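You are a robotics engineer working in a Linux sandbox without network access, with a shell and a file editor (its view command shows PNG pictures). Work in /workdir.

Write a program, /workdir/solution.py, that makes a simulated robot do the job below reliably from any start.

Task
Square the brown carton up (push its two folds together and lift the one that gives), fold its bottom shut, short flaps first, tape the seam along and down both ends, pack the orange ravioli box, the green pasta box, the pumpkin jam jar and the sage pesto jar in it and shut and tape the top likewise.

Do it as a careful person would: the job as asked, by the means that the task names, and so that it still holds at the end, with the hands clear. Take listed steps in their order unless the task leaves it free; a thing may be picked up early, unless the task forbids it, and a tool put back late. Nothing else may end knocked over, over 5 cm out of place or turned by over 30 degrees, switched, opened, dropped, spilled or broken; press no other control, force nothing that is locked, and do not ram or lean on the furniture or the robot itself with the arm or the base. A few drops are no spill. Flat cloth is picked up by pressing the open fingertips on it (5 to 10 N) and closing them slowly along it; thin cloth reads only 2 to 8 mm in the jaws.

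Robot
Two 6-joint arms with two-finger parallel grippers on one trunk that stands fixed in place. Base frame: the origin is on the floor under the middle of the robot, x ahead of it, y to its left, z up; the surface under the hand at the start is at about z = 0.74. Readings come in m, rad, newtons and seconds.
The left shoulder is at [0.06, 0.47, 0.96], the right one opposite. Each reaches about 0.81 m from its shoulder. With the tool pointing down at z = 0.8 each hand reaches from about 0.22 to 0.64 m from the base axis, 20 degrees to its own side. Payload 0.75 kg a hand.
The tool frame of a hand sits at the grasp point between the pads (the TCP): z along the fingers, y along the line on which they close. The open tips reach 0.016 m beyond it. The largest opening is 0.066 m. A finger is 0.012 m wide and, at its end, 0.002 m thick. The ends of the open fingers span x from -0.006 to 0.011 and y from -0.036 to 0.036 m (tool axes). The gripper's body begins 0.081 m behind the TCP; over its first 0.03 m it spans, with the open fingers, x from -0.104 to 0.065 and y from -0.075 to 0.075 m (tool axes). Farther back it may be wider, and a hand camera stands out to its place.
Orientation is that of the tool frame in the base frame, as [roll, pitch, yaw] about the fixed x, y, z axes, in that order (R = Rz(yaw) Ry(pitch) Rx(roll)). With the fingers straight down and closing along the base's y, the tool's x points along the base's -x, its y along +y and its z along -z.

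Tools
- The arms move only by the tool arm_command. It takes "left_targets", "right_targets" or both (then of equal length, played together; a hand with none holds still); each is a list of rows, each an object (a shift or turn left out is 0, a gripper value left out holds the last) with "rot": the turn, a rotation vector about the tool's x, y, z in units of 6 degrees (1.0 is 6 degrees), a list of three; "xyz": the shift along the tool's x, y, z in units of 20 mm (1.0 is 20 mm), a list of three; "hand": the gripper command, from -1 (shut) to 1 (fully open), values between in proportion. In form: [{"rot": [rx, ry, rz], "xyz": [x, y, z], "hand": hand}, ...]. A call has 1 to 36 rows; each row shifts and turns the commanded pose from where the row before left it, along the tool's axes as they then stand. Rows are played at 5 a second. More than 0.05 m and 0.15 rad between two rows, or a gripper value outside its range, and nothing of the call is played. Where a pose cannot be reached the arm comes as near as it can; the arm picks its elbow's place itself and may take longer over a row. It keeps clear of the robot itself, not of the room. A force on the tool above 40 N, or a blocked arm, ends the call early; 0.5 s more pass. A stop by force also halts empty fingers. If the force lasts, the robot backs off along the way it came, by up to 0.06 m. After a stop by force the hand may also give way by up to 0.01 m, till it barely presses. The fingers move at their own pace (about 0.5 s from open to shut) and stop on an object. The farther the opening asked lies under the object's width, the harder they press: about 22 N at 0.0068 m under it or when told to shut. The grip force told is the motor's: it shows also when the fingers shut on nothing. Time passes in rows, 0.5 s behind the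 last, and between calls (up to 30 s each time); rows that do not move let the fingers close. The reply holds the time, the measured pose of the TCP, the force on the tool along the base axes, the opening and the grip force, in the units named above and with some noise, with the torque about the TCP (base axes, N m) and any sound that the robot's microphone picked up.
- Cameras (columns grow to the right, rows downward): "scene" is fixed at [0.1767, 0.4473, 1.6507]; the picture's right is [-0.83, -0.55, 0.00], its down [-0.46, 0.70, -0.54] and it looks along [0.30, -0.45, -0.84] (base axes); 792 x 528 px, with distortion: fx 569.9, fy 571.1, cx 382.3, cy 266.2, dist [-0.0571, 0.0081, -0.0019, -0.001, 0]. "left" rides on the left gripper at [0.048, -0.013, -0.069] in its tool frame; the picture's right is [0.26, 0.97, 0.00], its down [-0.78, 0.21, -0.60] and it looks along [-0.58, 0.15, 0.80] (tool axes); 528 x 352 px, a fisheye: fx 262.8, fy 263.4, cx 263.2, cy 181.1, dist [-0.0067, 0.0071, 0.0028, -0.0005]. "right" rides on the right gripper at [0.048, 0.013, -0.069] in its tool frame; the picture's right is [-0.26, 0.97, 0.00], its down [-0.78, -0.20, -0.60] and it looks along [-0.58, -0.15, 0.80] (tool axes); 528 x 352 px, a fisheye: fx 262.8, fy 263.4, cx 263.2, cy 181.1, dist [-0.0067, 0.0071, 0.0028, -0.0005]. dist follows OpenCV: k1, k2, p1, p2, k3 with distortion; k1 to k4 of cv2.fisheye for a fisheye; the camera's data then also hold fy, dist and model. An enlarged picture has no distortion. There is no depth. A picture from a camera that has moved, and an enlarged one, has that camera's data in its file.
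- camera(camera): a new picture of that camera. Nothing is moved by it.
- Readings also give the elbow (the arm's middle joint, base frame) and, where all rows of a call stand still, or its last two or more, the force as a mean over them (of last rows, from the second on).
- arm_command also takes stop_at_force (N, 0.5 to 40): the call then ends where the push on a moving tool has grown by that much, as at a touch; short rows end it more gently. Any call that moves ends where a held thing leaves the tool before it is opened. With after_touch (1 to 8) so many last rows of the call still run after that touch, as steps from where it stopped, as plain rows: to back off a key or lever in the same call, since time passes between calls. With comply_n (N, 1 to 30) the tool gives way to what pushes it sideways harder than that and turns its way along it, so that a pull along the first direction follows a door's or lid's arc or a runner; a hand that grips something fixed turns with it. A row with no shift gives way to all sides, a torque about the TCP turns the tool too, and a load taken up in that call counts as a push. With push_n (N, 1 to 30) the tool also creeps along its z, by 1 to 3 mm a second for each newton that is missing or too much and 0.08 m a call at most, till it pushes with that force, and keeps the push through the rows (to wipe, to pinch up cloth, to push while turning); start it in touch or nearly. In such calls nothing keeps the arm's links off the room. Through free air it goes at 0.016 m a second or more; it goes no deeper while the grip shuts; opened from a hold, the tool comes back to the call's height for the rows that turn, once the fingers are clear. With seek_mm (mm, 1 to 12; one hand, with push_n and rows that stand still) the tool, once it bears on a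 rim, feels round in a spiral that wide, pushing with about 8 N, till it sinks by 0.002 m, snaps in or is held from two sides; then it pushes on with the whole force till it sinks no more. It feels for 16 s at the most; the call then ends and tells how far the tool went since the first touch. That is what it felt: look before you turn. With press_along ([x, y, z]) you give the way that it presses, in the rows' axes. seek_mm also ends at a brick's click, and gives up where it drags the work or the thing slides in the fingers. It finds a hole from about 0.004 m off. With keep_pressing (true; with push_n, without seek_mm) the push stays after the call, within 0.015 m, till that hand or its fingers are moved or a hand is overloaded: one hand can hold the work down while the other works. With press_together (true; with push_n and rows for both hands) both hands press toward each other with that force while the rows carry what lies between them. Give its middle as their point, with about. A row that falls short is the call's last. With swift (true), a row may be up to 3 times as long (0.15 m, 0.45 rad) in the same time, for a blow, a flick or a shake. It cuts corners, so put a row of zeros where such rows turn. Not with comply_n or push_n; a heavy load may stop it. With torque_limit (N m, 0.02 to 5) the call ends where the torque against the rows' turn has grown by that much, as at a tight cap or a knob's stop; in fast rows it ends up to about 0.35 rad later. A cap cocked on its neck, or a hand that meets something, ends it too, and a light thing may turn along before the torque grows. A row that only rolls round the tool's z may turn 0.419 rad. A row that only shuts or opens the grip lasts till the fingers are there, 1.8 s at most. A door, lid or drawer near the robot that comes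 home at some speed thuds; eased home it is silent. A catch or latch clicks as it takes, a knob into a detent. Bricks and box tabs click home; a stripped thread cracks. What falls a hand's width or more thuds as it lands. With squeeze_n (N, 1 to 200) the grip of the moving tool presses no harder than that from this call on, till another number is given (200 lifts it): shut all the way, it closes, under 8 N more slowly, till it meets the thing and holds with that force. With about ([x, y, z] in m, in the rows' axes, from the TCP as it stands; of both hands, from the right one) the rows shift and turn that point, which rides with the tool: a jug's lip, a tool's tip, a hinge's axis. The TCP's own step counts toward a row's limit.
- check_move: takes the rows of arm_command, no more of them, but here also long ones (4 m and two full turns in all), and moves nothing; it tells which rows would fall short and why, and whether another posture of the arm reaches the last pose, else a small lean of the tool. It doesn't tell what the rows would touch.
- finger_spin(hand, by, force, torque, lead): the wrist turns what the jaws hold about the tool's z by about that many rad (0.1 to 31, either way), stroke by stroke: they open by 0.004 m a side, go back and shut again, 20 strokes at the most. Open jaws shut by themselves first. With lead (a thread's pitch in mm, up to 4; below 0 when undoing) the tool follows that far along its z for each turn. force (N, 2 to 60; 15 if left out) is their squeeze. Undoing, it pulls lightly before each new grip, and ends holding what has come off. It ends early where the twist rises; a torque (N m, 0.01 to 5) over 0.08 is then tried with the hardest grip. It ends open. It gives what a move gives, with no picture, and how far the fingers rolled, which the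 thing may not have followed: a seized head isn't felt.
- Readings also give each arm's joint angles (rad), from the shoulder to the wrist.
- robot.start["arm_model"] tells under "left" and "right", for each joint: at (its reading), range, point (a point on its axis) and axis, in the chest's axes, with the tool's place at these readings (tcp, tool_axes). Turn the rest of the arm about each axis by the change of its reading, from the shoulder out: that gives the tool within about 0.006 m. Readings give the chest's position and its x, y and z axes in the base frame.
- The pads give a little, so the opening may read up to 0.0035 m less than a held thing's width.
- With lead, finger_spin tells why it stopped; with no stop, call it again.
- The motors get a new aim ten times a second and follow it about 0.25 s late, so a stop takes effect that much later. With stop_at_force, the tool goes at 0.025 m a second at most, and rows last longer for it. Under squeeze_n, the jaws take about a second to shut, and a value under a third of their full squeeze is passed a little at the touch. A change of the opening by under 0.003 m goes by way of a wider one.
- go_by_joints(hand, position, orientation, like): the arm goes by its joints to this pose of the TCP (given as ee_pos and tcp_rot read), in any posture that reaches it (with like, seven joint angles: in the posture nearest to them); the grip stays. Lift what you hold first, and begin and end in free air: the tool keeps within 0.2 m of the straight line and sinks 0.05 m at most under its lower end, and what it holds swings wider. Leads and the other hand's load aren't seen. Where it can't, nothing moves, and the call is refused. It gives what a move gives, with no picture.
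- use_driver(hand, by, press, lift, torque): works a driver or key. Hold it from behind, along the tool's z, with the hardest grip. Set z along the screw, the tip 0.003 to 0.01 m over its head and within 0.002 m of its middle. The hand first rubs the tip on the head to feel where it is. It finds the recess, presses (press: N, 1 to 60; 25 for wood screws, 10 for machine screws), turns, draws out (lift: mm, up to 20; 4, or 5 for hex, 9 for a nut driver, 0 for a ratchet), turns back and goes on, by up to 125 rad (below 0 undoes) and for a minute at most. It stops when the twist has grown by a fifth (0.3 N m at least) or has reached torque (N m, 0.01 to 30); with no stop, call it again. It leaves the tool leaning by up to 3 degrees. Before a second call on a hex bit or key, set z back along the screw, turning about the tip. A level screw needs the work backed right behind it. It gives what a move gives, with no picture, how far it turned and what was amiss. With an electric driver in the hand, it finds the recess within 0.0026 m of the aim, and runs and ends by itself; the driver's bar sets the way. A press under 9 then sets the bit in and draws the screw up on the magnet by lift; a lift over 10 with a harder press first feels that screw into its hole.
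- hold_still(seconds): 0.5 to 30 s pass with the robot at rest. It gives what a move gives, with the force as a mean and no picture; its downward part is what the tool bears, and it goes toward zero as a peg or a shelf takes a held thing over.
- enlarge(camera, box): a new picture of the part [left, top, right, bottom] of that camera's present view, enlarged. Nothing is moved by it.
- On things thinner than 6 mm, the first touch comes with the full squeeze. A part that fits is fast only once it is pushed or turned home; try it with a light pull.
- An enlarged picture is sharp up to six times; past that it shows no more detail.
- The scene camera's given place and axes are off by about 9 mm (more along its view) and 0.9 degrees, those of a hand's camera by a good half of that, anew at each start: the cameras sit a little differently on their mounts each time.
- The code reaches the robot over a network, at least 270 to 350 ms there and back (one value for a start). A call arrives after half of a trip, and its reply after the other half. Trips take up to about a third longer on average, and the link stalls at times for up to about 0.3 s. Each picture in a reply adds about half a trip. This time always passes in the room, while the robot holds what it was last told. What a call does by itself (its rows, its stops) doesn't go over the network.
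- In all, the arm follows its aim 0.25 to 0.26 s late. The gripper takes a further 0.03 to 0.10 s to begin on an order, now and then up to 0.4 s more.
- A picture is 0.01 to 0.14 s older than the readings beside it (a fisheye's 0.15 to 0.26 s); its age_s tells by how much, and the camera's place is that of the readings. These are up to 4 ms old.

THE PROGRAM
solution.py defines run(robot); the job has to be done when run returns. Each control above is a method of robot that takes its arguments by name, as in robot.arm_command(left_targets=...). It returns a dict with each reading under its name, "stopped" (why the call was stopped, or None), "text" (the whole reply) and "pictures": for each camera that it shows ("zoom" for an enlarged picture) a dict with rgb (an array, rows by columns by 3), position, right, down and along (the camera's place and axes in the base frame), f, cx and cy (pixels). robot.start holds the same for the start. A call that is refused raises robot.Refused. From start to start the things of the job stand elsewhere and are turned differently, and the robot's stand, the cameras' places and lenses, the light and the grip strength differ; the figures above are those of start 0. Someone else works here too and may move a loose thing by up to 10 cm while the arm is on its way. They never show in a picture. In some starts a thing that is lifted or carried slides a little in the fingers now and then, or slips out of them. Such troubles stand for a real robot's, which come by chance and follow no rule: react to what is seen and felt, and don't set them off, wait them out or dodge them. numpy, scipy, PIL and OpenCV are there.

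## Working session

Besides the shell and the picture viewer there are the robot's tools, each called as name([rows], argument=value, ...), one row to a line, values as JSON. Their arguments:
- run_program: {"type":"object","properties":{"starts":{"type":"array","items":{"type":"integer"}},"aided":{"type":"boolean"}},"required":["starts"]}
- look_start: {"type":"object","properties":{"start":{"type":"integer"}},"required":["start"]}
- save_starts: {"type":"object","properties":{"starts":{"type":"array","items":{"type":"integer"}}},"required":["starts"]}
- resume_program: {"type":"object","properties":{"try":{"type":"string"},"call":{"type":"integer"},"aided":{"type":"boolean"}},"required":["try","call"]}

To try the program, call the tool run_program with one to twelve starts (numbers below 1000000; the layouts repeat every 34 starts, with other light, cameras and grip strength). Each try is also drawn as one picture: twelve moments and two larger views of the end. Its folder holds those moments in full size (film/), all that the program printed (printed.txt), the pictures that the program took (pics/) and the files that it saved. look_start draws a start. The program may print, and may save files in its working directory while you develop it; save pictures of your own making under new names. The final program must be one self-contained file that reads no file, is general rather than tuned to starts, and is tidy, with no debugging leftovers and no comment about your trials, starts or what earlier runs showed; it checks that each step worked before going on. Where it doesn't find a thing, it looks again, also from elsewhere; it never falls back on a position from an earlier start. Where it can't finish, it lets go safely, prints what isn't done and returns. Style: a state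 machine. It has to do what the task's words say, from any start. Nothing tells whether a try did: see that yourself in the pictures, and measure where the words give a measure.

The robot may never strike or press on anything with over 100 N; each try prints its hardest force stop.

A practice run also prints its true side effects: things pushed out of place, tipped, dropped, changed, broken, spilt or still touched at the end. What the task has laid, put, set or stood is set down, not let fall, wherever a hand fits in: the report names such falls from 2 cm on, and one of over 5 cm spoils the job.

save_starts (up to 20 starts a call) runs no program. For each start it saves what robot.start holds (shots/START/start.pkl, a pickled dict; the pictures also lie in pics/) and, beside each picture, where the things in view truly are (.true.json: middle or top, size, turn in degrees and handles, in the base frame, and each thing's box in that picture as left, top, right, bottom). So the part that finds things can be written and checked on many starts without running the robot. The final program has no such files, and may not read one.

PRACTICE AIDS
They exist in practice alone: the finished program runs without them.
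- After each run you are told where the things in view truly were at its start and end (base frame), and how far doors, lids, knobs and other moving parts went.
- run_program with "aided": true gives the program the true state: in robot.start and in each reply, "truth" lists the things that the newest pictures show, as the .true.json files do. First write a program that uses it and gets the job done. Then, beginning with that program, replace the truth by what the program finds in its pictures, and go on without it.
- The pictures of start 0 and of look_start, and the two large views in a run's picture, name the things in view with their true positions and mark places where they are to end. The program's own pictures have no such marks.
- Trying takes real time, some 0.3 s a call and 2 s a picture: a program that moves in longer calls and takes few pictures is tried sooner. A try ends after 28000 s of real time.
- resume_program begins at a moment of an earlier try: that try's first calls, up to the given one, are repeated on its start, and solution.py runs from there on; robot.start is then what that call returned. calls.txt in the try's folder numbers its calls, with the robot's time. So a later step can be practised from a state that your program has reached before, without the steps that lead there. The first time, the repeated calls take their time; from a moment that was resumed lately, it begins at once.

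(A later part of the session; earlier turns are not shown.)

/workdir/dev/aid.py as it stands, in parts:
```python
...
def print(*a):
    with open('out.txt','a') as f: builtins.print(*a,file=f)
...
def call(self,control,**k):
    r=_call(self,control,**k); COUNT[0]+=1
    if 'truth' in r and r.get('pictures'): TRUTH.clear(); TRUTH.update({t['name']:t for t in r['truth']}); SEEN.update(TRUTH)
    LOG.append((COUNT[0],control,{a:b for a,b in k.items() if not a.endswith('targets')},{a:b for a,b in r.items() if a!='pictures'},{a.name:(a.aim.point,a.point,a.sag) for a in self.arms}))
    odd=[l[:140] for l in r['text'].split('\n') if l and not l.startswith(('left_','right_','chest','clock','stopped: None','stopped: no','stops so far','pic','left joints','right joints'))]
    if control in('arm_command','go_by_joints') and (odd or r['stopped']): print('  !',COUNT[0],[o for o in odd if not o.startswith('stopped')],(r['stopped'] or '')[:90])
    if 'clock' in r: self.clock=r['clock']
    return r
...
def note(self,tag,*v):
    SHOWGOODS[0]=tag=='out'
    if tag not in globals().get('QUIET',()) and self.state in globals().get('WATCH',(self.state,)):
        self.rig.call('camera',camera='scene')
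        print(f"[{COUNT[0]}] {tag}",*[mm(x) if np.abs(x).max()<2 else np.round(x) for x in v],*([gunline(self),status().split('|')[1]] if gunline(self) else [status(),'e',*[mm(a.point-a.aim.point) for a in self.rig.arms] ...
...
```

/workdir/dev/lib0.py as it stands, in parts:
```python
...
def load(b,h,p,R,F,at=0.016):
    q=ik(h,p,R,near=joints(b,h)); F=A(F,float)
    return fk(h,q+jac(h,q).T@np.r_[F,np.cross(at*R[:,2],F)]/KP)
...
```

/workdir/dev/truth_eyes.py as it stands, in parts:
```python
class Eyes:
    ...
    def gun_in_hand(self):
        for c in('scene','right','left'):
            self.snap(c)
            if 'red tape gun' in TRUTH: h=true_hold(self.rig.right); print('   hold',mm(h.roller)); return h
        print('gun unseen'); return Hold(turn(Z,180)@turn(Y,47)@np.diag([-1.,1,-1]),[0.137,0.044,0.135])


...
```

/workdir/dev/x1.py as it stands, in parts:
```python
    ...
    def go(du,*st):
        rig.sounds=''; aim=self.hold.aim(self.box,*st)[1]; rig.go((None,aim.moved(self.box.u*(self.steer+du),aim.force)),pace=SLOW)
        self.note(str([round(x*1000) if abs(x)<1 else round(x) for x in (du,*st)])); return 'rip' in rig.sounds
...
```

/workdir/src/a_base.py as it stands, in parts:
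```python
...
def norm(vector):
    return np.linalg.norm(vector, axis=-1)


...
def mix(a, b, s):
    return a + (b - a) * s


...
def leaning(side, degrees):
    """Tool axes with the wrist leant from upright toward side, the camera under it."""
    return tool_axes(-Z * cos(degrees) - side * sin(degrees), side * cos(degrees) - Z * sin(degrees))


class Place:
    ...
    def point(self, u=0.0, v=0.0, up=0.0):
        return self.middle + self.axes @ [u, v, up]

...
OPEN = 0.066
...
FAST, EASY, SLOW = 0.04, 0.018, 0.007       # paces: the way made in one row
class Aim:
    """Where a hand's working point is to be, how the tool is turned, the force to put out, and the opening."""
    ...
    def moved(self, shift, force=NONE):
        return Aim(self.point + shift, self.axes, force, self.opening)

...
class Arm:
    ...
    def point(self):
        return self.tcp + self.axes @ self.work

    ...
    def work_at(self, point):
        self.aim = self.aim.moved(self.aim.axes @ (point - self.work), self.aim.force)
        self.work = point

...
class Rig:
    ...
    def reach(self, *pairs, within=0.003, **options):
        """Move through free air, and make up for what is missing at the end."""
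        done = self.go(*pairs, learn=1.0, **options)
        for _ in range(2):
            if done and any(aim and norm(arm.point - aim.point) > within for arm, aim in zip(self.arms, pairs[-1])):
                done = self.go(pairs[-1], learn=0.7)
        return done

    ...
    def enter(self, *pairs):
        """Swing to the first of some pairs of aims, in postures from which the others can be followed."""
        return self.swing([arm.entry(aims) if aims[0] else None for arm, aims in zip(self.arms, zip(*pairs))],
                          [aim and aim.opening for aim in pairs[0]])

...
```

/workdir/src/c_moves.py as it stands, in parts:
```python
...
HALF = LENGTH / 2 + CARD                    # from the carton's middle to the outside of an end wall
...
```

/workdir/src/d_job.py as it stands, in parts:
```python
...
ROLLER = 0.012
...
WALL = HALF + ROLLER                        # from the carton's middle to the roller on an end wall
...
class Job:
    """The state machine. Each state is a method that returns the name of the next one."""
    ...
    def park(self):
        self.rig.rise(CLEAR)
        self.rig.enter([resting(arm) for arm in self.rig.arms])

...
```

```bash
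cd /workdir && for r in 042 043 044 045; do echo "--- $r"; cat runs/${r}*/out.txt | cut -c1-150 | grep -v "^   " | head -70; done
```

```text
--- 042
[135] gun up 21  fbf=53 ftf=2 | ? t90 e [-3  0  3] [-2 -7 -4] 
== fetch_gun done [135] 369s  fbf=53 ftf=2 | ? t90
== hold_flaps done [143] 384s  fbf=53 ftf=2 | ? t90
[151] on wall  bbf=90 btf=2 fbf=90 lbf=90 lw=89 rbf=90 | [ 381 -132  867] 44 t90 e [2 1 4] [-15   4   3] roller [  -9 -125  -60] slip [  0 -13   3]
  ! 152 ['heard: rip, rip'] 
[153] on top  bbf=90 btf=2 fbf=90 lbf=90 lw=89 rbf=90 | [ 382 -131  866] 44 t90 e [3 2 4] [-16   6   5] roller [-11 -82  13] slip [ 2 -1  3]
  ! 154 ['heard: snap'] 
== tape_start done [154] 408s  bbf=90 btf=2 fbf=90 lbf=90 lw=89 rbf=90 | [ 382 -131  866] 44 t90
[156] left off  bbf=90 fbf=90 lbf=90 lw=89 rbf=90 | [ 374 -130  866] 40 t90 e [ -1   3 -18] [-11   2   5] roller [ -7 -10  13] slip [ 2 -2  3]
== hold_beside done [160] 419s  bbf=90 fbf=90 lbf=90 lw=89 rbf=90 | [ 374 -130  866] 40 t90
  ! 161 ['heard: rip, snap, rip'] 
[162] at end  bbf=90 btf=3 fbf=90 lbf=90 lw=89 rbf=90 | [ 374 -130  866] 40 t90 e [-2 -1  3] [-23  33  -9] roller [ -5 131   2] slip [ 3 -6  3]
[164] round  bbf=90 btf=3 fbf=90 lbf=90 lw=89 rbf=90 | [ 374 -130  866] 40 t90 e [-3 -1  3] [-11  21  -5] roller [ -5 148 -22] slip [ 3 -3  4]
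[166] down  bbf=90 btf=3 fbf=90 lbf=90 lw=89 rbf=90 | [ 374 -130  866] 40 t90 e [-3  0  3] [-1 -2  1] roller [-17 129 -74] slip [ 4 19 -2]
== tape_end done [166] 430s  bbf=90 btf=3 fbf=90 lbf=90 lw=89 rbf=90 | [ 374 -130  866] 40 t90
[168] rake 40  bbf=90 btf=2 fbf=90 lbf=90 lw=89 rbf=90 | [ 374 -130  866] 40 t90 e [-4  0  3] [-7  2  2] roller [-27 141 -71] slip [ 9 21 -9]
[170] rake 28  bbf=90 btf=3 fbf=90 lbf=90 lw=89 rbf=90 | [ 379 -134  866] 41 t90 e [-4  0  3] [-7  1 11] roller [-25 150 -58] slip [ 7 23 -9]
[172] rake 16  bbf=90 btf=2 fbf=90 lbf=90 lw=90 rbf=90 | [ 380 -136  866] 42 t90 e [-4 -1  3] [-5  3 21] roller [-24 154 -44] slip [  9  23 -11]
[174] away  bbf=90 btf=2 fbf=90 lbf=90 lw=90 rbf=90 | [ 380 -136  866] 42 t90 e [-4 -1  3] [ 0  5 13] roller [-11 185 -43] slip [ 3 16 -1]
== cut done [174] 441s  bbf=90 btf=2 fbf=90 lbf=90 lw=90 rbf=90 | [ 380 -136  866] 42 t90
--- 043
[152] [-126, -55, -20, 7] roller [ -10 -126  -61] rake -17 slip [  1 -16   3] F[ 10 -11  -4]  [ 381 -132  866] 44 t90
  ! 153 ['heard: rip'] 
[154] [-126, -35, -20, 7, 4] roller [ -13 -125  -36] rake -17 slip [  3 -20   2] F[  3  -6 -10]  [ 381 -132  866] 44 t90
[156] [-126, -15, -15, 7, 4] roller [  -5 -126  -15] rake -12 slip [  0 -22   5] F[ 2 -6 -8]  [ 381 -131  866] 44 t90
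[158] [-126, 5, -10, 7, 5] roller [ -1 -99  19] rake -14 slip [ 0 -4  3] F[ 2 -1 -9]  [ 381 -131  866] 44 t90
[160] [-126, 30, 0, 2, 6] roller [   2 -123   43] rake -1 slip [ 2 -4  3] F[ 2 -2 -7]  [ 381 -131  866] 44 t90
[162] [-100, 30, 18, 5, 4] roller [  4 -87  39] rake 16 slip [ 5 -6  2] F[13 -1  2]  [ 381 -131  866] 44 t90
  ! 163 ['heard: rip'] 
[164] [-100, 12, 20, 4, -6] roller [ -9 -87  13] rake 17 slip [ 3 -5  3] F[10  0  7]  [ 381 -131  866] 44 t90
[166] [-80, 12, 20, 5, -6] roller [-12 -67  13] rake 17 slip [ 3 -4  2] F[-4 -2 -4]  [ 381 -131  866] 44 t90
  ! 167 ['heard: rip'] 
[168] [-60, 12, 20, 5, -6] roller [ -8 -48  13] rake 17 slip [ 3 -7  3] F[-9 -3 -5]  [ 381 -131  866] 44 t90
  ! 169 ['heard: rip'] 
[170] [-40, 12, 20, 5, -6] roller [ -7 -26  13] rake 17 slip [ 4 -6  2] F[-8 -3 -6]  [ 381 -131  866] 44 t90
== tape_start done [171] 421s  bbf=90 fbf=90 lbf=90 lw=89 rbf=90 | [ 381 -131  866] 44 t90
  ! 172 ['heard: rip'] 
[173] left off roller [ -7 -36  12] rake 18 slip [ 2 -6  4] F[-7 -2 -6]  [ 379 -129  866] 43 t90
== hold_beside done [176] 430s  bbf=90 fbf=90 lbf=90 lw=89 rbf=90 | [ 379 -129  866] 43 t90
  ! 177 ['heard: rip'] 
[178] [0, 12, 25, 5, -6] roller [-5 14 12] rake 21 slip [ 4 -7  2] F[-9 -5 -4]  [ 379 -129  866] 43 t90
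  ! 179 ['heard: rip'] 
[180] [40, 12, 35, 5, -6] roller [-2 56 12] rake 31 slip [ 4 -7  3] F[-8 -8 -6]  [ 379 -129  866] 43 t90
  ! 181 ['heard: rip'] 
[182] [80, 12, 48, 5, -6] roller [ 0 91 13] rake 45 slip [ 4 -9  4] F[ -7 -10  -3]  [ 379 -129  866] 43 t90
  ! 183 ['heard: rip'] 
[184] [105, 12, 58, 5, -6] roller [ -3 119   9] rake 54 slip [ 5 -4  2] F[ -8 -10  -3]  [ 379 -129  866] 43 t90
[186] [132, 12, 66, 4, 0] roller [ -3 137  13] rake 63 slip [ 4 -3  3] F[-11 -16  -6]  [ 379 -129  866] 43 t90
[188] [132, -12, 72, 2, -4] roller [ -3 134 -20] rake 68 slip [ 6 -4  2] F[-12 -18  -4]  [ 379 -129  866] 43 t90
  ! 189 ['heard: rip'] 
[190] [126, -12, 72, -6, -4] roller [-14 129 -42] rake 64 slip [ 8 18 -5] F[11 21 -6]  [ 379 -129  866] 43 t90
[192] [126, -30, 72, -6, -5] roller [-16 127 -50] rake 64 slip [ 7 16 -3] F[0 5 0]  [ 379 -129  866] 43 t90
[194] [126, -45, 72, -6, -5] roller [-15 128 -68] rake 64 slip [ 6 18 -3] F[1 4 0]  [ 379 -129  866] 43 t90
[196] [126, -60, 72, -6, -5] roller [-14 129 -88] rake 63 slip [ 6 21 -3] F[ 2  7 -1]  [ 379 -129  866] 43 t90
== tape_end done [196] 452s  bbf=90 fbf=90 lbf=90 lw=89 rbf=90 | [ 379 -129  866] 43 t90
[198] [126, -60, 60, -6, -5] roller [-18 128 -86] rake 53 slip [ 5 18 -3] F[11 19 -6]  [ 379 -129  866] 43 t90
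[200] [126, -60, 50, -6, -5] roller [-18 128 -77] rake 44 slip [ 5 17 -3] F[10 16 -4]  [ 379 -129  866] 43 t90
[202] [126, -60, 42, -6, -5] roller [-19 136 -70] rake 36 slip [ 4 16 -3] F[ 9 18  0]  [ 379 -130  866] 43 t90
[204] [126, -80, 45, -6, -5] roller [-19 140 -85] rake 39 slip [ 5 17 -5] F[-8  0  0]  [ 382 -133  866] 44 t90
[206] [156, -80, 45, 0, -5] roller [-13 182 -94] rake 36 slip [ 6 18 -5] F[ -9 -12  -6]  [ 382 -133  866] 44 t90
== cut done [206] 464s  bbf=90 fbf=90 lbf=90 lw=89 rbf=90 | [ 382 -133  866] 44 t90
--- 044
[198] [156, -40, 60, 0, 0] roller [-11 161 -59] rake 53 slip [ 5 18 -4] F[  1   3 -10]  [ 379 -129  866] 43 t90
  ! 199 ['heard: snap'] 
[200] [196, -10, 45, 3, 0] roller [-11 221 -26] rake 36 slip [ 5 18 -3] F[ 0  3 -8]  [ 379 -129  866] 43 t90
[203] [140, -20, 45, 0, 0] roller [-13 153 -33] rake 38 slip [ 5 16 -2] F[12 15 -2]  [ 379 -129  866] 43 t90
[205] [126, -20, 45, -6, 0] roller [-18 128 -29] rake 39 slip [ 5 19 -4] F[11 17 -3]  [ 379 -129  866] 43 t90
[207] [126, -20, 35, -7, 0] roller [-24 130 -26] rake 29 slip [ 7 21 -7] F[11 16 -1]  [ 379 -130  866] 43 t90
[209] [126, -20, 25, -7, 0] roller [-24 132 -21] rake 19 slip [ 6 21 -7] F[11 16 -1]  [ 378 -130  866] 43 t90
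[211] [126, -20, 15, -7, 0] roller [-24 135 -17] rake 8 slip [ 7 22 -7] F[12 14  0]  [ 378 -130  866] 43 t90
[213] [126, -20, 5, -7, 0] roller [-26 139 -11] rake -3 slip [  9  27 -12] F[10 13  1]  [ 378 -130  866] 43 t90
[215] [126, -40, 25, -7, -5] roller [-29 135 -22] rake 17 slip [ 13  28 -17] F[-6  1  9]  [ 380 -129  866] 43 t90
[217] [176, -20, 25, 3, 0] roller [-12 193 -15] rake 19 slip [ 7  5 -1] F[ -9 -10  -9]  [ 380 -129  866] 43 t90
== cut done [218] 480s  bbf=90 fbf=90 lbf=90 lw=89 rbf=90 | [ 380 -129  866] 43 t90
--- 045
[135] gun up 22  fbf=53 ftf=2 | ? t90 e [-3 -1  3] [-3 -9 -5]
== fetch_gun done [135] 369s  fbf=53 ftf=2 | ? t90
== hold_flaps done [143] 384s  fbf=53 ftf=2 | ? t90
[150] [-126, -55, -20, 7] roller [ -10 -126  -62] rake -17 slip [  2 -16   3] F[ 10 -13  -4]  [ 380 -132  866] 44 t90
  ! 151 ['heard: rip'] 
[152] [-126, -35, -20, 7, 3] roller [  -4 -126  -36] rake -16 slip [  1 -19   3] F[ -3  -3 -10]  [ 380 -132  866] 44 t90
[154] [-126, -15, -15, 7, 3] roller [   1 -126  -16] rake -12 slip [  2 -20   3] F[ 1 -6 -9]  [ 380 -132  866] 44 t90
  ! 155 ['heard: rip'] 
[156] [-126, 25, 0, 2, 4] roller [   7 -118   34] rake -1 slip [ 2 -1  2] F[ 2 -2 -8]  [ 380 -132  866] 44 t90
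[158] [-106, 25, 18, 2, 2] roller [  0 -99  32] rake 17 slip [ 3 -4  3] F[13 -1  2]  [ 380 -132  866] 44 t90
[160] [-106, 12, 20, 2, -8] roller [-13 -98  12] rake 18 slip [ 4 -4  3] F[10  0  7]  [ 380 -131  866] 44 t90
  ! 161 ['heard: rip'] 
[162] [-82, 12, 20, 2, -8] roller [-10 -77  13] rake 18 slip [ 4 -3  2] F[-7 -2 -2]  [ 380 -131  866] 44 t90
  ! 163 ['heard: rip'] 
[164] [-58, 12, 20, 2, -8] roller [ -6 -57  13] rake 19 slip [ 4 -5  3] F[-9 -3 -4]  [ 380 -131  866] 44 t90
  ! 165 ['heard: rip'] 
[166] [-34, 12, 20, 2, -8] roller [ -7 -31  13] rake 18 slip [ 4 -4  2] F[-9 -4 -5]  [ 380 -131  866] 44 t90
== tape_start done [166] 415s  bbf=90 fbf=90 lbf=90 lw=89 rbf=90 | [ 380 -131  866] 44 t90
== hold_beside done [171] 425s  bbf=90 fbf=90 lbf=90 lw=89 rbf=90 | [ 380 -131  866] 44 t90
  ! 172 ['heard: rip'] 
[173] [-10, 12, 26, 2, -8] roller [-2 -5 12] rake 24 slip [ 4 -6  3] F[-8 -6 -4]  [ 379 -130  866] 44 t90
  ! 174 ['heard: rip'] 
[175] [13, 12, 33, 2, -8] roller [-1 20 12] rake 30 slip [ 4 -5  3] F[-8 -6 -4]  [ 379 -130  866] 44 t90
  ! 176 ['heard: rip'] 
[177] [37, 12, 39, 2, -8] roller [-4 45 13] rake 36 slip [ 5 -7  3] F[-8 -8 -3]  [ 379 -130  866] 44 t90
  ! 178 ['heard: rip'] 
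[179] [61, 12, 45, 2, -8] roller [-2 67 12] rake 43 slip [ 4 -7  3] F[-8 -9 -2]  [ 379 -130  866] 44 t90
  ! 180 ['heard: rip'] 
[181] [84, 12, 52, 2, -8] roller [-3 93 12] rake 49 slip [ 4 -7  4] F[ -8 -11  -2]  [ 379 -130  866] 44 t90
  ! 182 ['heard: rip'] 
[183] [108, 12, 58, 2, -8] roller [ -9 122   5] rake 54 slip [ 6 -4  2] F[ -9 -11  -6]  [ 379 -130  866] 44 t90
[185] [132, 12, 66, 2] roller [-12 135  15] rake 63 slip [ 6 -3  2] F[-10 -17  -7]  [ 379 -130  866] 44 t90
[187] [132, -8, 72, 0, -2] roller [-12 133  -6] rake 70 slip [ 7 -3  1] F[-10 -17  -4]  [ 379 -130  866] 44 t90
[189] [126, -8, 72, -7] roller [-19 129 -26] rake 65 slip [ 8 19 -4] F[12 22 -6]  [ 379 -130  866] 44 t90
[191] [126, -26, 72, -7] roller [-16 129 -34] rake 64 slip [ 6 20 -4] F[1 7 1]  [ 379 -130  866] 44 t90
[193] [126, -44, 72, -7] roller [-15 129 -54] rake 64 slip [ 8 21 -5] F[0 7 1]  [ 379 -130  866] 44 t90
== tape_end done [193] 448s  bbf=90 fbf=90 lbf=90 lw=89 rbf=90 | [ 379 -130  866] 44 t90
[195] [156, -35, 60] roller [ -9 167 -53] rake 52 slip [ 6 20 -3] F[ 2  2 -8]  [ 379 -130  866] 44 t90
[197] [186, 20, 45, 2] roller [-15 212   8] rake 35 slip [ 6 19 -5] F[ 2  5 -6]  [ 379 -130  866] 44 t90
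[199] [166, 60, 30] roller [-17 184  55] rake 23 slip [ 7 19 -4] F[13 14  4]  [ 379 -130  866] 44 t90
== cut done [199] 456s  bbf=90 fbf=90 lbf=90 lw=89 rbf=90 | [ 379 -130  866] 44 t90
  ! 203 ['heard: snap'] 
[205] over  fbf=90 rbf=90 | ? t90 e [-4 -5  2] [ 0 -4 -6]
[209] nose  bbf=90 fbf=90 rbf=90 | ? t90 e [-4 -5  1] [4 2 3]
[211] laid  fbf=90 rbf=90 | ? t90 e [-4 -5  1] [6 4 3]
== return_gun done [213] 488s  fbf=90 rbf=90 | ? t90
[223] clamped 1 [-13.  22.   4.] [ 23. -10.  -7.]  bbf=90 fbf=90 lbf=90 lw=89 rbf=90 | [ 378 -132  867] 43 t90 e [-3  3  2] [-1 -5  0]
[225] rolled 228 [-8. 14.  5.] [ 5. -5.  2.]  bbf=90 fbf=90 lbf=90 lw=89 rbf=90 | [ 384 -131  934] 43 t127 e [-1  2  4] [-4  1  4]
  ! 226 ["left hand out of reach, approached as far as the arm can: row 14 (row 14: the arm would meet the robot's body; short by 0.002 m and 0.052 ra
[227] rolled 228 [-9. 19.  5.] [17. -7. -7.]  bbf=90 fbf=90 lbf=90 lw=89 | [ 388 -138  921] 43 t164 e [0 0 0] [0 0 0]
  ! 228 ["left hand out of reach, approached as far as the arm can: row 1 (row 1: the arm would meet the robot's body; short by 0.006 m and 0.14 rad)"
[229] rolled 228 [-12.  23.   4.] [ 22. -12.  -5.]  bbf=90 fbf=90 lbf=90 lw=89 rbf=90 | [ 384 -138  924] 44 t170 e [0 0 0] [0 0 0]
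  ! 230 [] stopped in row 8 (left hand): the arm was blocked (hand on the robot's body); the commande
[231] rolled 230 [ 2. -5. -1.] [1. 1. 2.]  bbf=90 fbf=90 lbf=90 lw=89 | [ 408 -139  861] 23 t146 e [0 0 0] [0 0 0]
  ! 232 [] stopped in row 20 (right hand): the force on the tool passed its limit at 40 N (the readin
== turn_over done [232] 532s  bbf=90 fbf=90 lbf=90 lw=89 | [ 408 -139  861] 23 t146
carton unseen
  ! 242 [] stopped in row 3 (left hand): the force on the tool passed its limit at 40 N (the readings
[243] spread  bbf=90 fbf=90 lbf=90 lw=89 rbf=90 | [ 456 -112  818] 35 t180 e [0 0 0] [0 0 0]
carton unseen
== spread_flaps done [248] 567s  | ? t180
```

View /workdir/runs/049_start30/film.png

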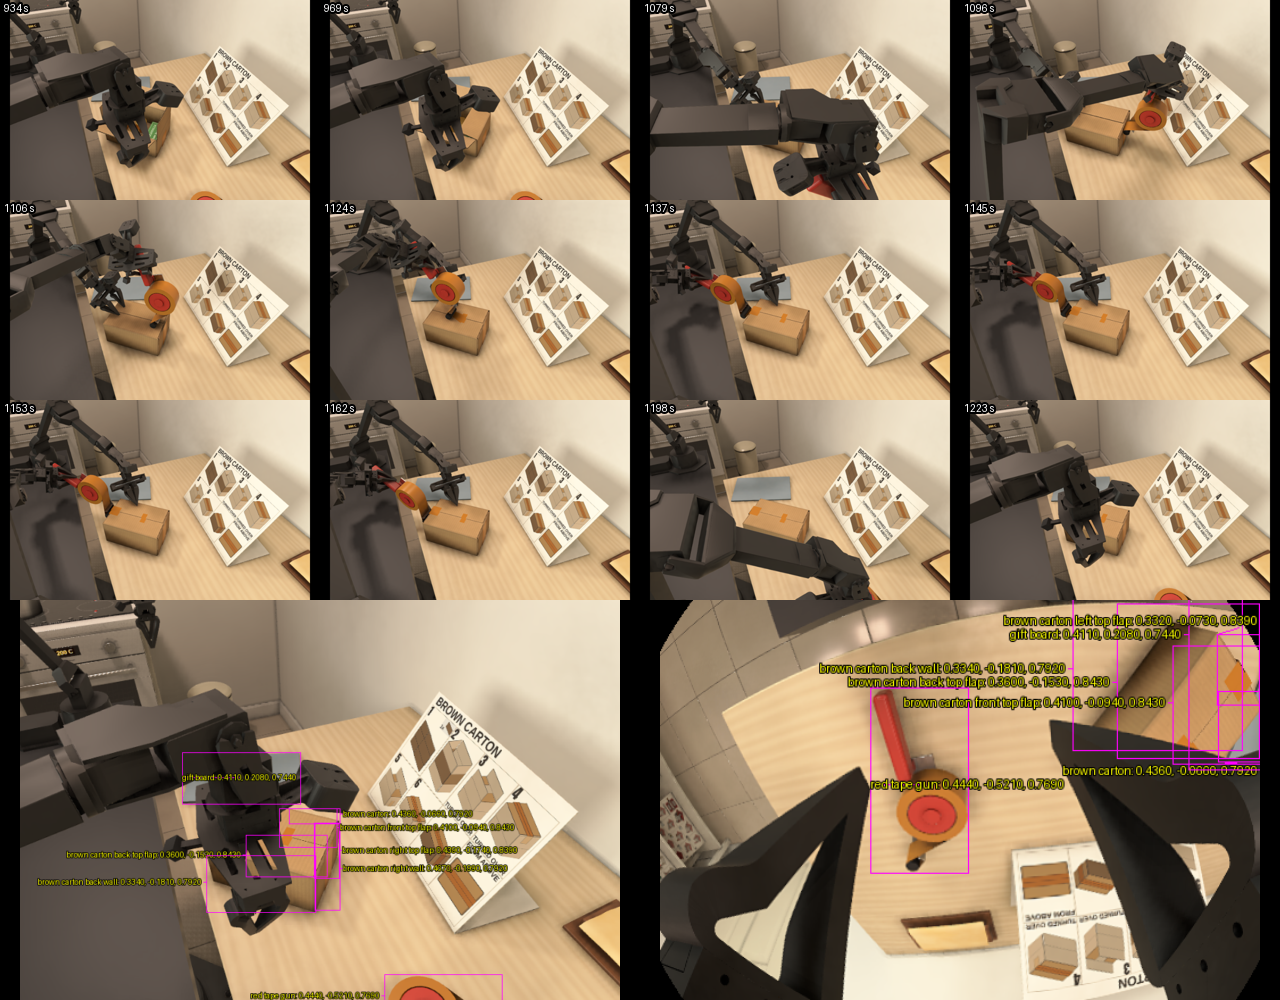

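```bash
cd /workdir && python3 - <<'E'
import pickle,glob,numpy as np
for r in ('043','045','049'):
    L=pickle.load(open(glob.glob(f'runs/{r}*')[0]+'/log.pkl','rb'))['log']
    print(r)
    for n,c,k,rep,a in L:
        h=[l for l in rep['text'].split('\n') if 'heard' in l]
        if h: print('  ',n,c,rep.get('clock'),h)
print(L[-50][3]['text'])
print([ (k,v) for k,v in L[-51][3].items() if k not in('text','truth')])
E
ls runs/049*/pics | tail -8; cat dev/pics.py
```

```text
043
   153 arm_command 401.3 ['heard: rip']
   163 arm_command 413.2 ['heard: rip']
   167 arm_command 417.2 ['heard: rip']
   169 arm_command 419.1 ['heard: rip']
   172 arm_command 423.0 ['heard: rip']
   177 arm_command 432.6 ['heard: rip']
   179 arm_command 435.1 ['heard: rip']
   181 arm_command 437.8 ['heard: rip']
   183 arm_command 440.1 ['heard: rip']
   189 arm_command 446.7 ['heard: rip']
045
   151 arm_command 398.6 ['heard: rip']
   155 arm_command 403.5 ['heard: rip']
   161 arm_command 410.7 ['heard: rip']
   163 arm_command 412.8 ['heard: rip']
   165 arm_command 414.9 ['heard: rip']
   172 arm_command 426.9 ['heard: rip']
   174 arm_command 429.1 ['heard: rip']
   176 arm_command 431.3 ['heard: rip']
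   178 arm_command 433.4 ['heard: rip']
   180 arm_command 435.5 ['heard: rip']
   182 arm_command 437.8 ['heard: rip']
   203 arm_command 465.6 ['heard: snap']
049
   541 arm_command 1091.8 ['heard: rip']
   543 arm_command 1094.0 ['heard: snap, rip']
   545 arm_command 1095.9 ['heard: rip']
   559 arm_command 1112.8 ['heard: snap, rip']
   569 arm_command 1128.0 ['heard: snap']
   571 arm_command 1130.1 ['heard: rip']
   585 arm_command 1145.0 ['heard: rip']
   601 arm_command 1161.3 ['heard: rip']
   605 arm_command 1167.3 ['heard: snap']
clock: 1142.6
left_ee_pos: [0.4035, -0.0601, 0.8623]
left_tcp_rot: [-3.126, 0.874, 1.726]
left_force: [1.0, -1.6, 18.0]
left_ft_torque: [-0.12, 0.01, 0.02]
left_grip_width: 0.0
left_grasp_force: 16.1
left_joint angles: [0.864, 0.716, 0.0, 1.407, 1.103, 0.483, -1.431]
left_elbow: [0.2178, 0.2849, 1.1456]
right_ee_pos: [0.1679, 0.0688, 0.9409]
right_tcp_rot: [-1.894, 0.328, -1.66]
right_force: [-3.9, 4.3, 0.0]
right_ft_torque: [0.38, 0.61, -0.26]
right_grip_width: 0.0228
right_grasp_force: 22.1
right_joint angles: [1.724, 0.845, 0.0, 1.114, -1.237, 1.576, 0.754]
right_elbow: [0.018, -0.2108, 1.115]
right joints allow a turn about the tool's z of: [2.269, -3.665]
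chest position: [-0.0003, -0.0001, 0.96]
chest axes: [[1.0, 0.0, 0.0003], [0.0, 1.0, -0.0001], [-0.0003, 0.0001, 1.0]]
[('stopped', None), ('taken', '')]
672_scene.json
672_scene.png
674_scene.json
674_scene.png
680_left.json
680_left.png
683_scene.json
683_scene.png
# pics.py RUN cols width crop(l,t,r,b or -) calls... : pictures of those calls -> tmp/a.png
import sys,glob,pickle
from PIL import Image,ImageDraw
run=sorted(glob.glob(f'/workdir/runs/{sys.argv[1]}*'))[-1]; cols=int(sys.argv[2]); w=int(sys.argv[3]); crop=None if sys.argv[4]=='-' else tuple(map(int,sys.argv[4].split(',')))
calls=[e[0] for e in pickle.load(open(run+'/log.pkl','rb'))['log'] if e[1] in('camera','enlarge')]
fs=sorted(f for f in glob.glob(run+'/pics/*.png') if not f.split('/')[-1].startswith('000')); M=dict(zip(calls[::-1],fs[::-1]))
ims=[]
for a in sys.argv[5:]:
    for n in ([k for k in calls if int(a.split('-')[0])<=k<=int(a.split('-')[1])] if '-' in a else [int(a)]):
        im=Image.open(M[n]).convert('RGB')
        if crop and 'scene' in M[n]: im=im.crop(crop)
        im=im.resize((w,int(w*im.height/im.width)),Image.LANCZOS); ImageDraw.Draw(im).text((2,2),str(n),fill=(0,255,0),font_size=16); ims.append(im)
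h=max(i.height for i in ims); W=Image.new('RGB',(cols*w,h*((len(ims)+cols-1)//cols)))
for j,im in enumerate(ims): W.paste(im,((j%cols)*w,(j//cols)*h))
W.save('/workdir/tmp/a.png')
```

```bash
cd /workdir && cat > dev/x3.py <<'E'

def roll(self, *stations):
    rig=self.rig
    for station in stations:
        aim = self.hold.aim(self.box, *station)[1]; f=norm(aim.force); n=aim.force/max(f,1e-9)
        if f<5: self.deep=0.0
        rig.go((None, aim.moved(self.box.u*self.steer + n*self.deep, aim.force)), pace=SLOW)
        self.steer = np.clip(self.steer + 0.6 * (aim.point - self.right.point) @ self.box.u, -0.02, 0.02)
        if f>=5: self.deep=float(np.clip((self.right.point-aim.point)@n,-0.02,0.02))
        self.note(str([round(x * 1000) if abs(x) < 1 else round(x) for x in station]),self.deep)
def tape_start(self):
    rig, box = self.rig, self.box
    hold = self.hold = self.eyes.gun_in_hand()
    self.right.work_at(hold.roller)
    rig.enter(hold.aim(box, -WALL - 0.06, 0.02, -15))
    hold = self.hold = self.eyes.gun_in_hand()
    self.right.work_at(hold.roller)
    rig.call('camera',camera='left'); rig.call('camera',camera='right')
    rig.reach(hold.aim(box, -WALL - 0.03, -0.04, -20), hold.aim(box, -WALL - 0.012, -0.04, -20))
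    rig.call('camera',camera='left')
    self.steer = 0.0; self.deep=0.0
    self.roll(*[(-WALL, up, -20, 7) for up in (-0.04,-0.04,-0.03,-0.02,-0.01,0.0)],
              (-WALL, 0.025, 0, 2, 3), (-0.108, 0.025, 18, 0, 2))
    rig.call('camera',camera='left')
    self.roll(*[(along, ROLLER, 20, 0, -16) for along in (-0.11,-0.11, -0.098, -0.086, -0.074,-0.062,-0.05, -0.038)])
    rig.call('camera',camera='left')
    return "hold_beside"
def tape_end(self):
    self.roll(*[(mix(-0.038, 0.094, s), ROLLER, mix(20, 56, s), 0, -16) for s in np.linspace(0, 1, 7)[1:]])
    self.rig.call('camera',camera='left')
    self.roll((0.108,ROLLER,58,0,-8),(WALL + 0.008, ROLLER, 64, 2), (WALL + 0.01, -0.002, 70, 0, -2))
    return "far"
def far(self):
    self.roll(*[(WALL, up, 70, -8) for up in (0.004,0.004,-0.004,-0.012,-0.02,-0.028,-0.036)])
    self.rig.call('camera',camera='left')
    return "cut"
def cut(self):
    self.roll((WALL + 0.03, -0.02, 58), (WALL + 0.07, 0.03, 45, 2), (WALL + 0.07, 0.08, 30), (WALL + 0.05, 0.12, 20))
    return "return_gun"
_rg=Job.return_gun
def return_gun(self):
    _rg(self); rig=self.rig; self.park(); b=self.box
    a=Aim(b.point(0,HALF+0.05,0.1),leaning(b.v,35),opening=OPEN); rig.enter((a,None)); rig.call('camera',camera='left')
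    a=Aim(b.point(0,-HALF-0.05,0.1),leaning(-b.v,35),opening=OPEN); self.park(); rig.enter((None,a)); rig.call('camera',camera='right')
    self.park(); rig.call('camera',camera='scene')
Job.roll=roll; Job.tape_start=tape_start; Job.tape_end=tape_end; Job.far=far; Job.cut=cut; Job.return_gun=return_gun
E
./mk -t -r 047 fold_short_flaps -w tape_start,tape_end,far,cut dev/x3.py && timeout 100 python3 dev/fake.py -r | tail -20
```

```text
resume runs/047_start30 call 467
FAKE -r done 269 s 114 calls == return_gun done [593] 269s  btf=-63 ftf=-57 | [ 386 -128 
```

resume_program(try="047_start30", call=467, aided=true)

```text
start 30: the program ran to its end; ended at 1235 s after 173 calls; force stops 0; side effects: none; picture: runs/050_start30/film.png
truly, at the start (base frame, m): brown carton middle [0.455, -0.104, 0.742], turned -124.0 degrees; orange ravioli box middle [0.312, 0.244, 0.768], turned 70.0 degrees; brown carton inside top [0.418, -0.079, 0.818], turned -124.0 degrees; green pasta box middle [0.402, 0.211, 0.768], turned 70.0 degrees; pumpkin jam jar middle [0.484, 0.131, 0.772], turned 70.0 degrees; sage pesto jar middle [0.517, 0.221, 0.772], turned 70.0 degrees; gift board middle [0.411, 0.208, 0.744], turned 70.0 degrees; brown carton back bottom flap middle [0.298, -0.18, 0.751], turned to 0.0 degrees (shut 90.0, open 0.0); brown carton front bottom flap middle [0.381, -0.055, 0.742], turned to 0.0 degrees (shut 90.0, open 0.0); brown carton left bottom flap middle [0.404, -0.028, 0.748], turned to 0.0 degrees (shut 90.0, open 0.0); brown carton right bottom flap middle [0.282, -0.211, 0.744], turned to -0.0 degrees (shut 90.0, open 0.0); brown carton back wall middle [0.372, -0.229, 0.751], turned to 178.0 degrees (shut 90.0, open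 0.0); brown carton left wall middle [0.474, -0.075, 0.748], turned to 2.0 degrees (shut 90.0, open 0.0); brown carton right wall middle [0.352, -0.258, 0.744], turned to 2.0 degrees (shut 90.0, open 0.0); brown carton back top flap middle [0.446, -0.278, 0.751], turned to 0.0 degrees (shut 90.0, open 0.0); brown carton front top flap middle [0.529, -0.153, 0.742], turned to 0.0 degrees (shut 90.0, open 0.0)
truly, at the end (base frame, m): brown carton middle [0.495, -0.05, 0.792], turned -59.0 degrees; red tape gun middle [0.436, -0.522, 0.769], turned -1.0 degrees; brown carton back top flap middle [0.389, -0.118, 0.87], turned to 45.6 degrees (shut 90.0, open 0.0); brown carton right top flap middle [0.468, -0.154, 0.841], turned to 87.9 degrees (shut 90.0, open 0.0); brown carton back wall middle [0.365, -0.132, 0.792], turned to 91.5 degrees (shut 90.0, open 0.0); gift board middle [0.411, 0.208, 0.744], turned 70.0 degrees; brown carton right wall middle [0.488, -0.187, 0.792], turned to 88.5 degrees (shut 90.0, open 0.0)
truly, parts that move: brown carton back bottom flap turns from 90 (shut) to 0 (open) degrees: 0 at the start, 0 to 0 on the way, 0 at the end; brown carton front bottom flap turns from 90 (shut) to 0 (open) degrees: 0 at the start, 0 to 90 on the way, 90 at the end; brown carton left bottom flap turns from 90 (shut) to 0 (open) degrees: 0 at the start, 0 to 89.7 on the way, 89.7 at the end; brown carton right bottom flap turns from 90 (shut) to 0 (open) degrees: -0 at the start, -0 to -0 on the way, -0 at the end; brown carton back wall turns from 90 (shut) to 0 (open) degrees: 178 at the start, 91.2 to 178 on the way, 91.5 at the end; brown carton left wall turns from 90 (shut) to 0 (open) degrees: 2 at the start, 2 to 88.8 on the way, 88.5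 at the end; brown carton right wall turns from 90 (shut) to 0 (open) degrees: 2 at the start, 2 to 88.8 on the way, 88.5 at the end; brown carton back top flap turns from 90 (shut) to 0 (open) degrees: 0 at the start, -67.6 to 90.4 on the way, 45.6 at the end
```

```bash
cd /workdir; cat runs/050*/out.txt | cut -c1-170
```

```text
== fold_short_flaps done [478] 962s  | ? tNone
   carton [ 387 -128  792] 44 off [ 1  0 -2] 0  btf=-62 ltf=79 rtf=79 | [ 387 -128  792] 44 t90
== tuck_flaps done [509] 1036s  btf=-62 ltf=79 rtf=79 | [ 387 -128  792] 44 t90
   carton [ 388 -126  792] 48 off [ 1  2 -2] 4  btf=45 ftf=50 ltf=88 rtf=88 | [ 388 -126  792] 48 t90
== fetch_gun done [521] 1061s  btf=45 ftf=50 ltf=88 rtf=88 | [ 388 -126  792] 48 t90
== hold_flaps done [529] 1076s  btf=45 ftf=50 ltf=88 rtf=88 | [ 388 -126  792] 48 t90
   hold [131  30 148]
   hold [137  32 144]
  ! 538 ['heard: rip'] 
[539] [-126, -40, -20, 7] 17 roller [  -4 -126  -44] rake -16 tw -174,90 slip [  1 -21   4] F[ 10 -13  -6]  [ 387 -126  792] 48 t90
[541] [-126, -40, -20, 7] 20 roller [  -5 -127  -48] rake -12 tw -138,89 slip [  2 -35   3] F[ 11 -17  -4]  [ 387 -126  792] 48 t90
[543] [-126, -30, -20, 7] 20 roller [  -6 -125  -41] rake -11 tw -105,88 slip [  5 -38   0] F[  2  -8 -11]  [ 387 -126  792] 48 t90
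[545] [-126, -20, -20, 7] 20 roller [  -5 -125  -31] rake -11 tw -105,88 slip [  5 -38   0] F[  2  -6 -12]  [ 387 -126  792] 48 t90
[547] [-126, -10, -20, 7] 20 roller [  -4 -127  -23] rake -10 tw -82,88 slip [  5 -41   1] F[  1  -8 -10]  [ 387 -126  792] 48 t90
[549] [-126, 0, -20, 7] 20 roller [  -1 -127  -11] rake -11 tw -93,88 slip [  4 -41   1] F[  2  -7 -12]  [ 387 -126  792] 48 t90
[551] [-126, 25, 0, 2, 3] 0 roller [   6 -117   34] rake -2 tw -1,90 slip [ 9 -3  0] F[11 -7 -2]  [ 387 -126  792] 48 t90
[553] [-108, 25, 18, 0, 2] 0 roller [   2 -110   35] rake 18 tw 0,90 slip [11 -4 -1] F[13 -2 -1]  [ 387 -126  792] 48 t90
[556] [-110, 12, 20, 0, -16] -3 roller [ -26 -107   13] rake 19 tw -5,88 slip [11 -5 -1] F[ 9 -1 11]  [ 387 -126  792] 48 t90
[558] [-110, 12, 20, 0, -16] -3 roller [ -26 -106   13] rake 18 tw -11,85 slip [16 -4 -6] F[-6  0  6]  [ 387 -126  792] 48 t90
[560] [-98, 12, 20, 0, -16] -2 roller [ -27 -105   13] rake 21 tw -13,83 slip [19 -8 -9] F[-8 -2  5]  [ 387 -126  792] 48 t90
[562] [-86, 12, 20, 0, -16] 1 roller [ -26 -100   13] rake 23 tw -14,82 slip [ 21 -13 -11] F[-7 -2  3]  [ 387 -126  792] 48 t90
[564] [-74, 12, 20, 0, -16] 2 roller [-30 -89  13] rake 23 tw -17,80 slip [ 25 -16 -16] F[-4 -2  5]  [ 387 -126  792] 48 t90
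[566] [-62, 12, 20, 0, -16] 4 roller [-33 -80  14] rake 24 tw -18,78 slip [ 26 -18 -18] F[ 0 -3  8]  [ 387 -126  792] 48 t90
[568] [-50, 12, 20, 0, -16] 6 roller [-41 -67  14] rake 24 tw -22,76 slip [ 32 -20 -26] F[ 0 -1  7]  [ 387 -126  792] 48 t90
  ! 569 ['heard: snap'] 
[570] [-38, 12, 20, 0, -16] 16 roller [-78 -29  15] rake 18 tw -44,64 slip [ 49  -6 -60] F[ 1 -2  2]  [ 387 -126  792] 48 t90
== tape_start done [571] 1120s  btf=90 ftf=90 ltf=90 rtf=90 | [ 387 -126  792] 48 t90
== hold_beside done [575] 1130s  btf=90 ftf=90 ltf=90 rtf=90 | [ 387 -126  792] 48 t90
[577] [-16, 12, 26, 0, -16] 20 roller [-108  -17   -9] rake 25 tw -16,72 slip [ 40  -4 -43] F[-3 -2 -3]  [432 -96 792] 32 t90
[579] [6, 12, 32, 0, -16] 20 roller [-108   13  -14] rake 29 tw -12,74 slip [ 39  -5 -42] F[-8 -8 -6]  [432 -96 792] 32 t90
[581] [28, 12, 38, 0, -16] 20 roller [-119   42  -17] rake 33 tw -9,75 slip [ 39  -5 -43] F[-7 -9 -6]  [432 -96 792] 32 t90
[583] [50, 12, 44, 0, -16] 20 roller [-127   66  -23] rake 38 tw -7,77 slip [ 40  -5 -43] F[-6 -8 -5]  [432 -96 792] 32 t90
[585] [72, 12, 50, 0, -16] 20 roller [-136   92  -30] rake 42 tw -5,78 slip [ 39  -4 -42] F[ -6 -11  -4]  [432 -96 792] 32 t90
[587] [94, 12, 56, 0, -16] 20 roller [-145  112  -36] rake 47 tw -3,79 slip [ 40  -4 -44] F[ -6 -11  -4]  [432 -96 792] 32 t90
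[590] [108, 12, 58, 0, -8] 20 roller [-145  113  -16] rake 52 tw -2,80 slip [ 40  -4 -43] F[ -6 -12  -3]  [432 -96 792] 32 t90
[592] [134, 12, 64, 2] 0 roller [-152  131   21] rake 60 tw 0,82 slip [ 41  -2 -43] F[ -6 -15  -4]  [432 -96 792] 31 t90
[594] [136, -2, 70, 0, -2] 0 roller [-153  127    0] rake 66 tw -0,83 slip [ 41  -2 -43] F[ -5 -15  -3]  [432 -96 792] 31 t90
== tape_end done [594] 1150s  btf=46 ftf=90 ltf=90 rtf=90 | [432 -96 792] 31 t90
[596] [126, 4, 70, -8] 10 roller [-151   95   13] rake 70 tw -2,83 slip [ 41  -2 -42] F[ 7 17 -8]  [432 -96 792] 31 t90
[598] [126, 4, 70, -8] 20 roller [-146   85   16] rake 71 tw -3,82 slip [ 41  -2 -42] F[ 7 18 -8]  [432 -96 792] 31 t90
[600] [126, -4, 70, -8] 20 roller [-141   75    9] rake 71 tw -3,82 slip [ 42  -2 -43] F[ 8 17 -9]  [432 -96 792] 31 t90
[602] [126, -12, 70, -8] 20 roller [-136   76    8] rake 70 tw -3,83 slip [ 41  -3 -43] F[ -7 -13  -3]  [432 -96 792] 31 t90
[604] [126, -20, 70, -8] 20 roller [-135   78   -1] rake 70 tw -3,83 slip [ 41  -2 -42] F[0 1 0]  [432 -96 792] 31 t90
[606] [126, -28, 70, -8] 20 roller [-139   78   -9] rake 70 tw -3,83 slip [ 41  -1 -44] F[2 1 0]  [432 -96 792] 31 t90
[608] [126, -36, 70, -8] 20 roller [-138   76  -14] rake 70 tw -3,83 slip [ 41  -3 -42] F[ 1  2 -1]  [432 -96 792] 31 t90
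== far done [609] 1162s  btf=46 ftf=90 ltf=91 lw=88 rtf=90 | [432 -96 792] 31 t90
[611] [156, -20, 58] 0 roller [-152  145  -13] rake 56 tw -1,80 slip [ 42  -2 -44] F[ 1  4 -9]  [432 -96 792] 31 t90
[613] [196, 30, 45, 2] 0 roller [-171  186   38] rake 43 tw -3,78 slip [ 41  -5 -43] F[  0   1 -10]  [432 -96 792] 31 t90
[615] [196, 80, 30] 0 roller [-171  175   93] rake 30 tw -8,75 slip [ 41  -4 -44] F[ 2  5 -7]  [432 -96 792] 31 t90
[617] [176, 120, 20] 0 roller [-163  153  136] rake 21 tw -13,74 slip [ 42  -4 -45] F[10 13  3]  [432 -96 792] 31 t90
== cut done [617] 1175s  btf=46 ftf=90 ltf=91 lw=88 rtf=90 | [432 -96 792] 31 t90
== return_gun done [640] 1234s  btf=46 rtf=88 | [430 -91 792] 31 t90
```

View /workdir/runs/050_start30/film.png

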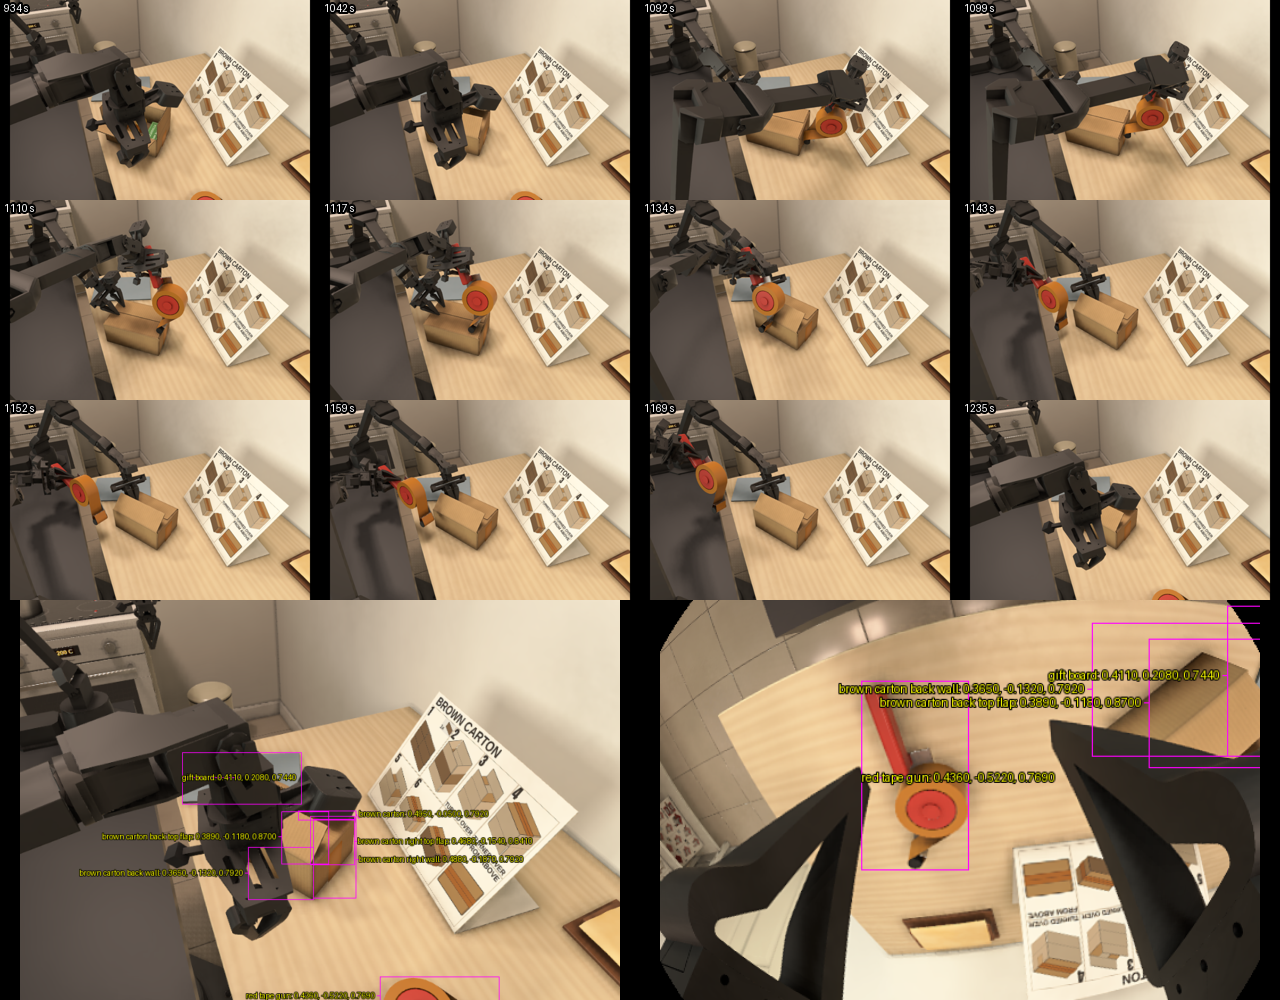

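```bash
cd /workdir && python3 - <<'E'
import pickle,glob
L=pickle.load(open('runs/050_start30/log.pkl','rb'))['log']
print([(n,k.get('camera')) for n,c,k,rep,a in L if c=='camera' and k.get('camera')!='scene'])
E
python3 dev/pics.py 050 3 528 - 533 534 537 554 571 588 609 634 638
```

```text
[(513, 'right'), (533, 'left'), (534, 'right'), (537, 'left'), (554, 'left'), (571, 'left'), (588, 'left'), (609, 'left'), (633, 'left'), (637, 'right')]Traceback (most recent call last):
  File "/workdir/dev/pics.py", line 10, in <module>
    im=Image.open(M[n]).convert('RGB')
                  ~^^^
KeyError: 634
```

```bash
cd /workdir && python3 dev/pics.py 050 3 528 - 533 534 537 554 571 588 609 633 637
```

```text
(no output)
```

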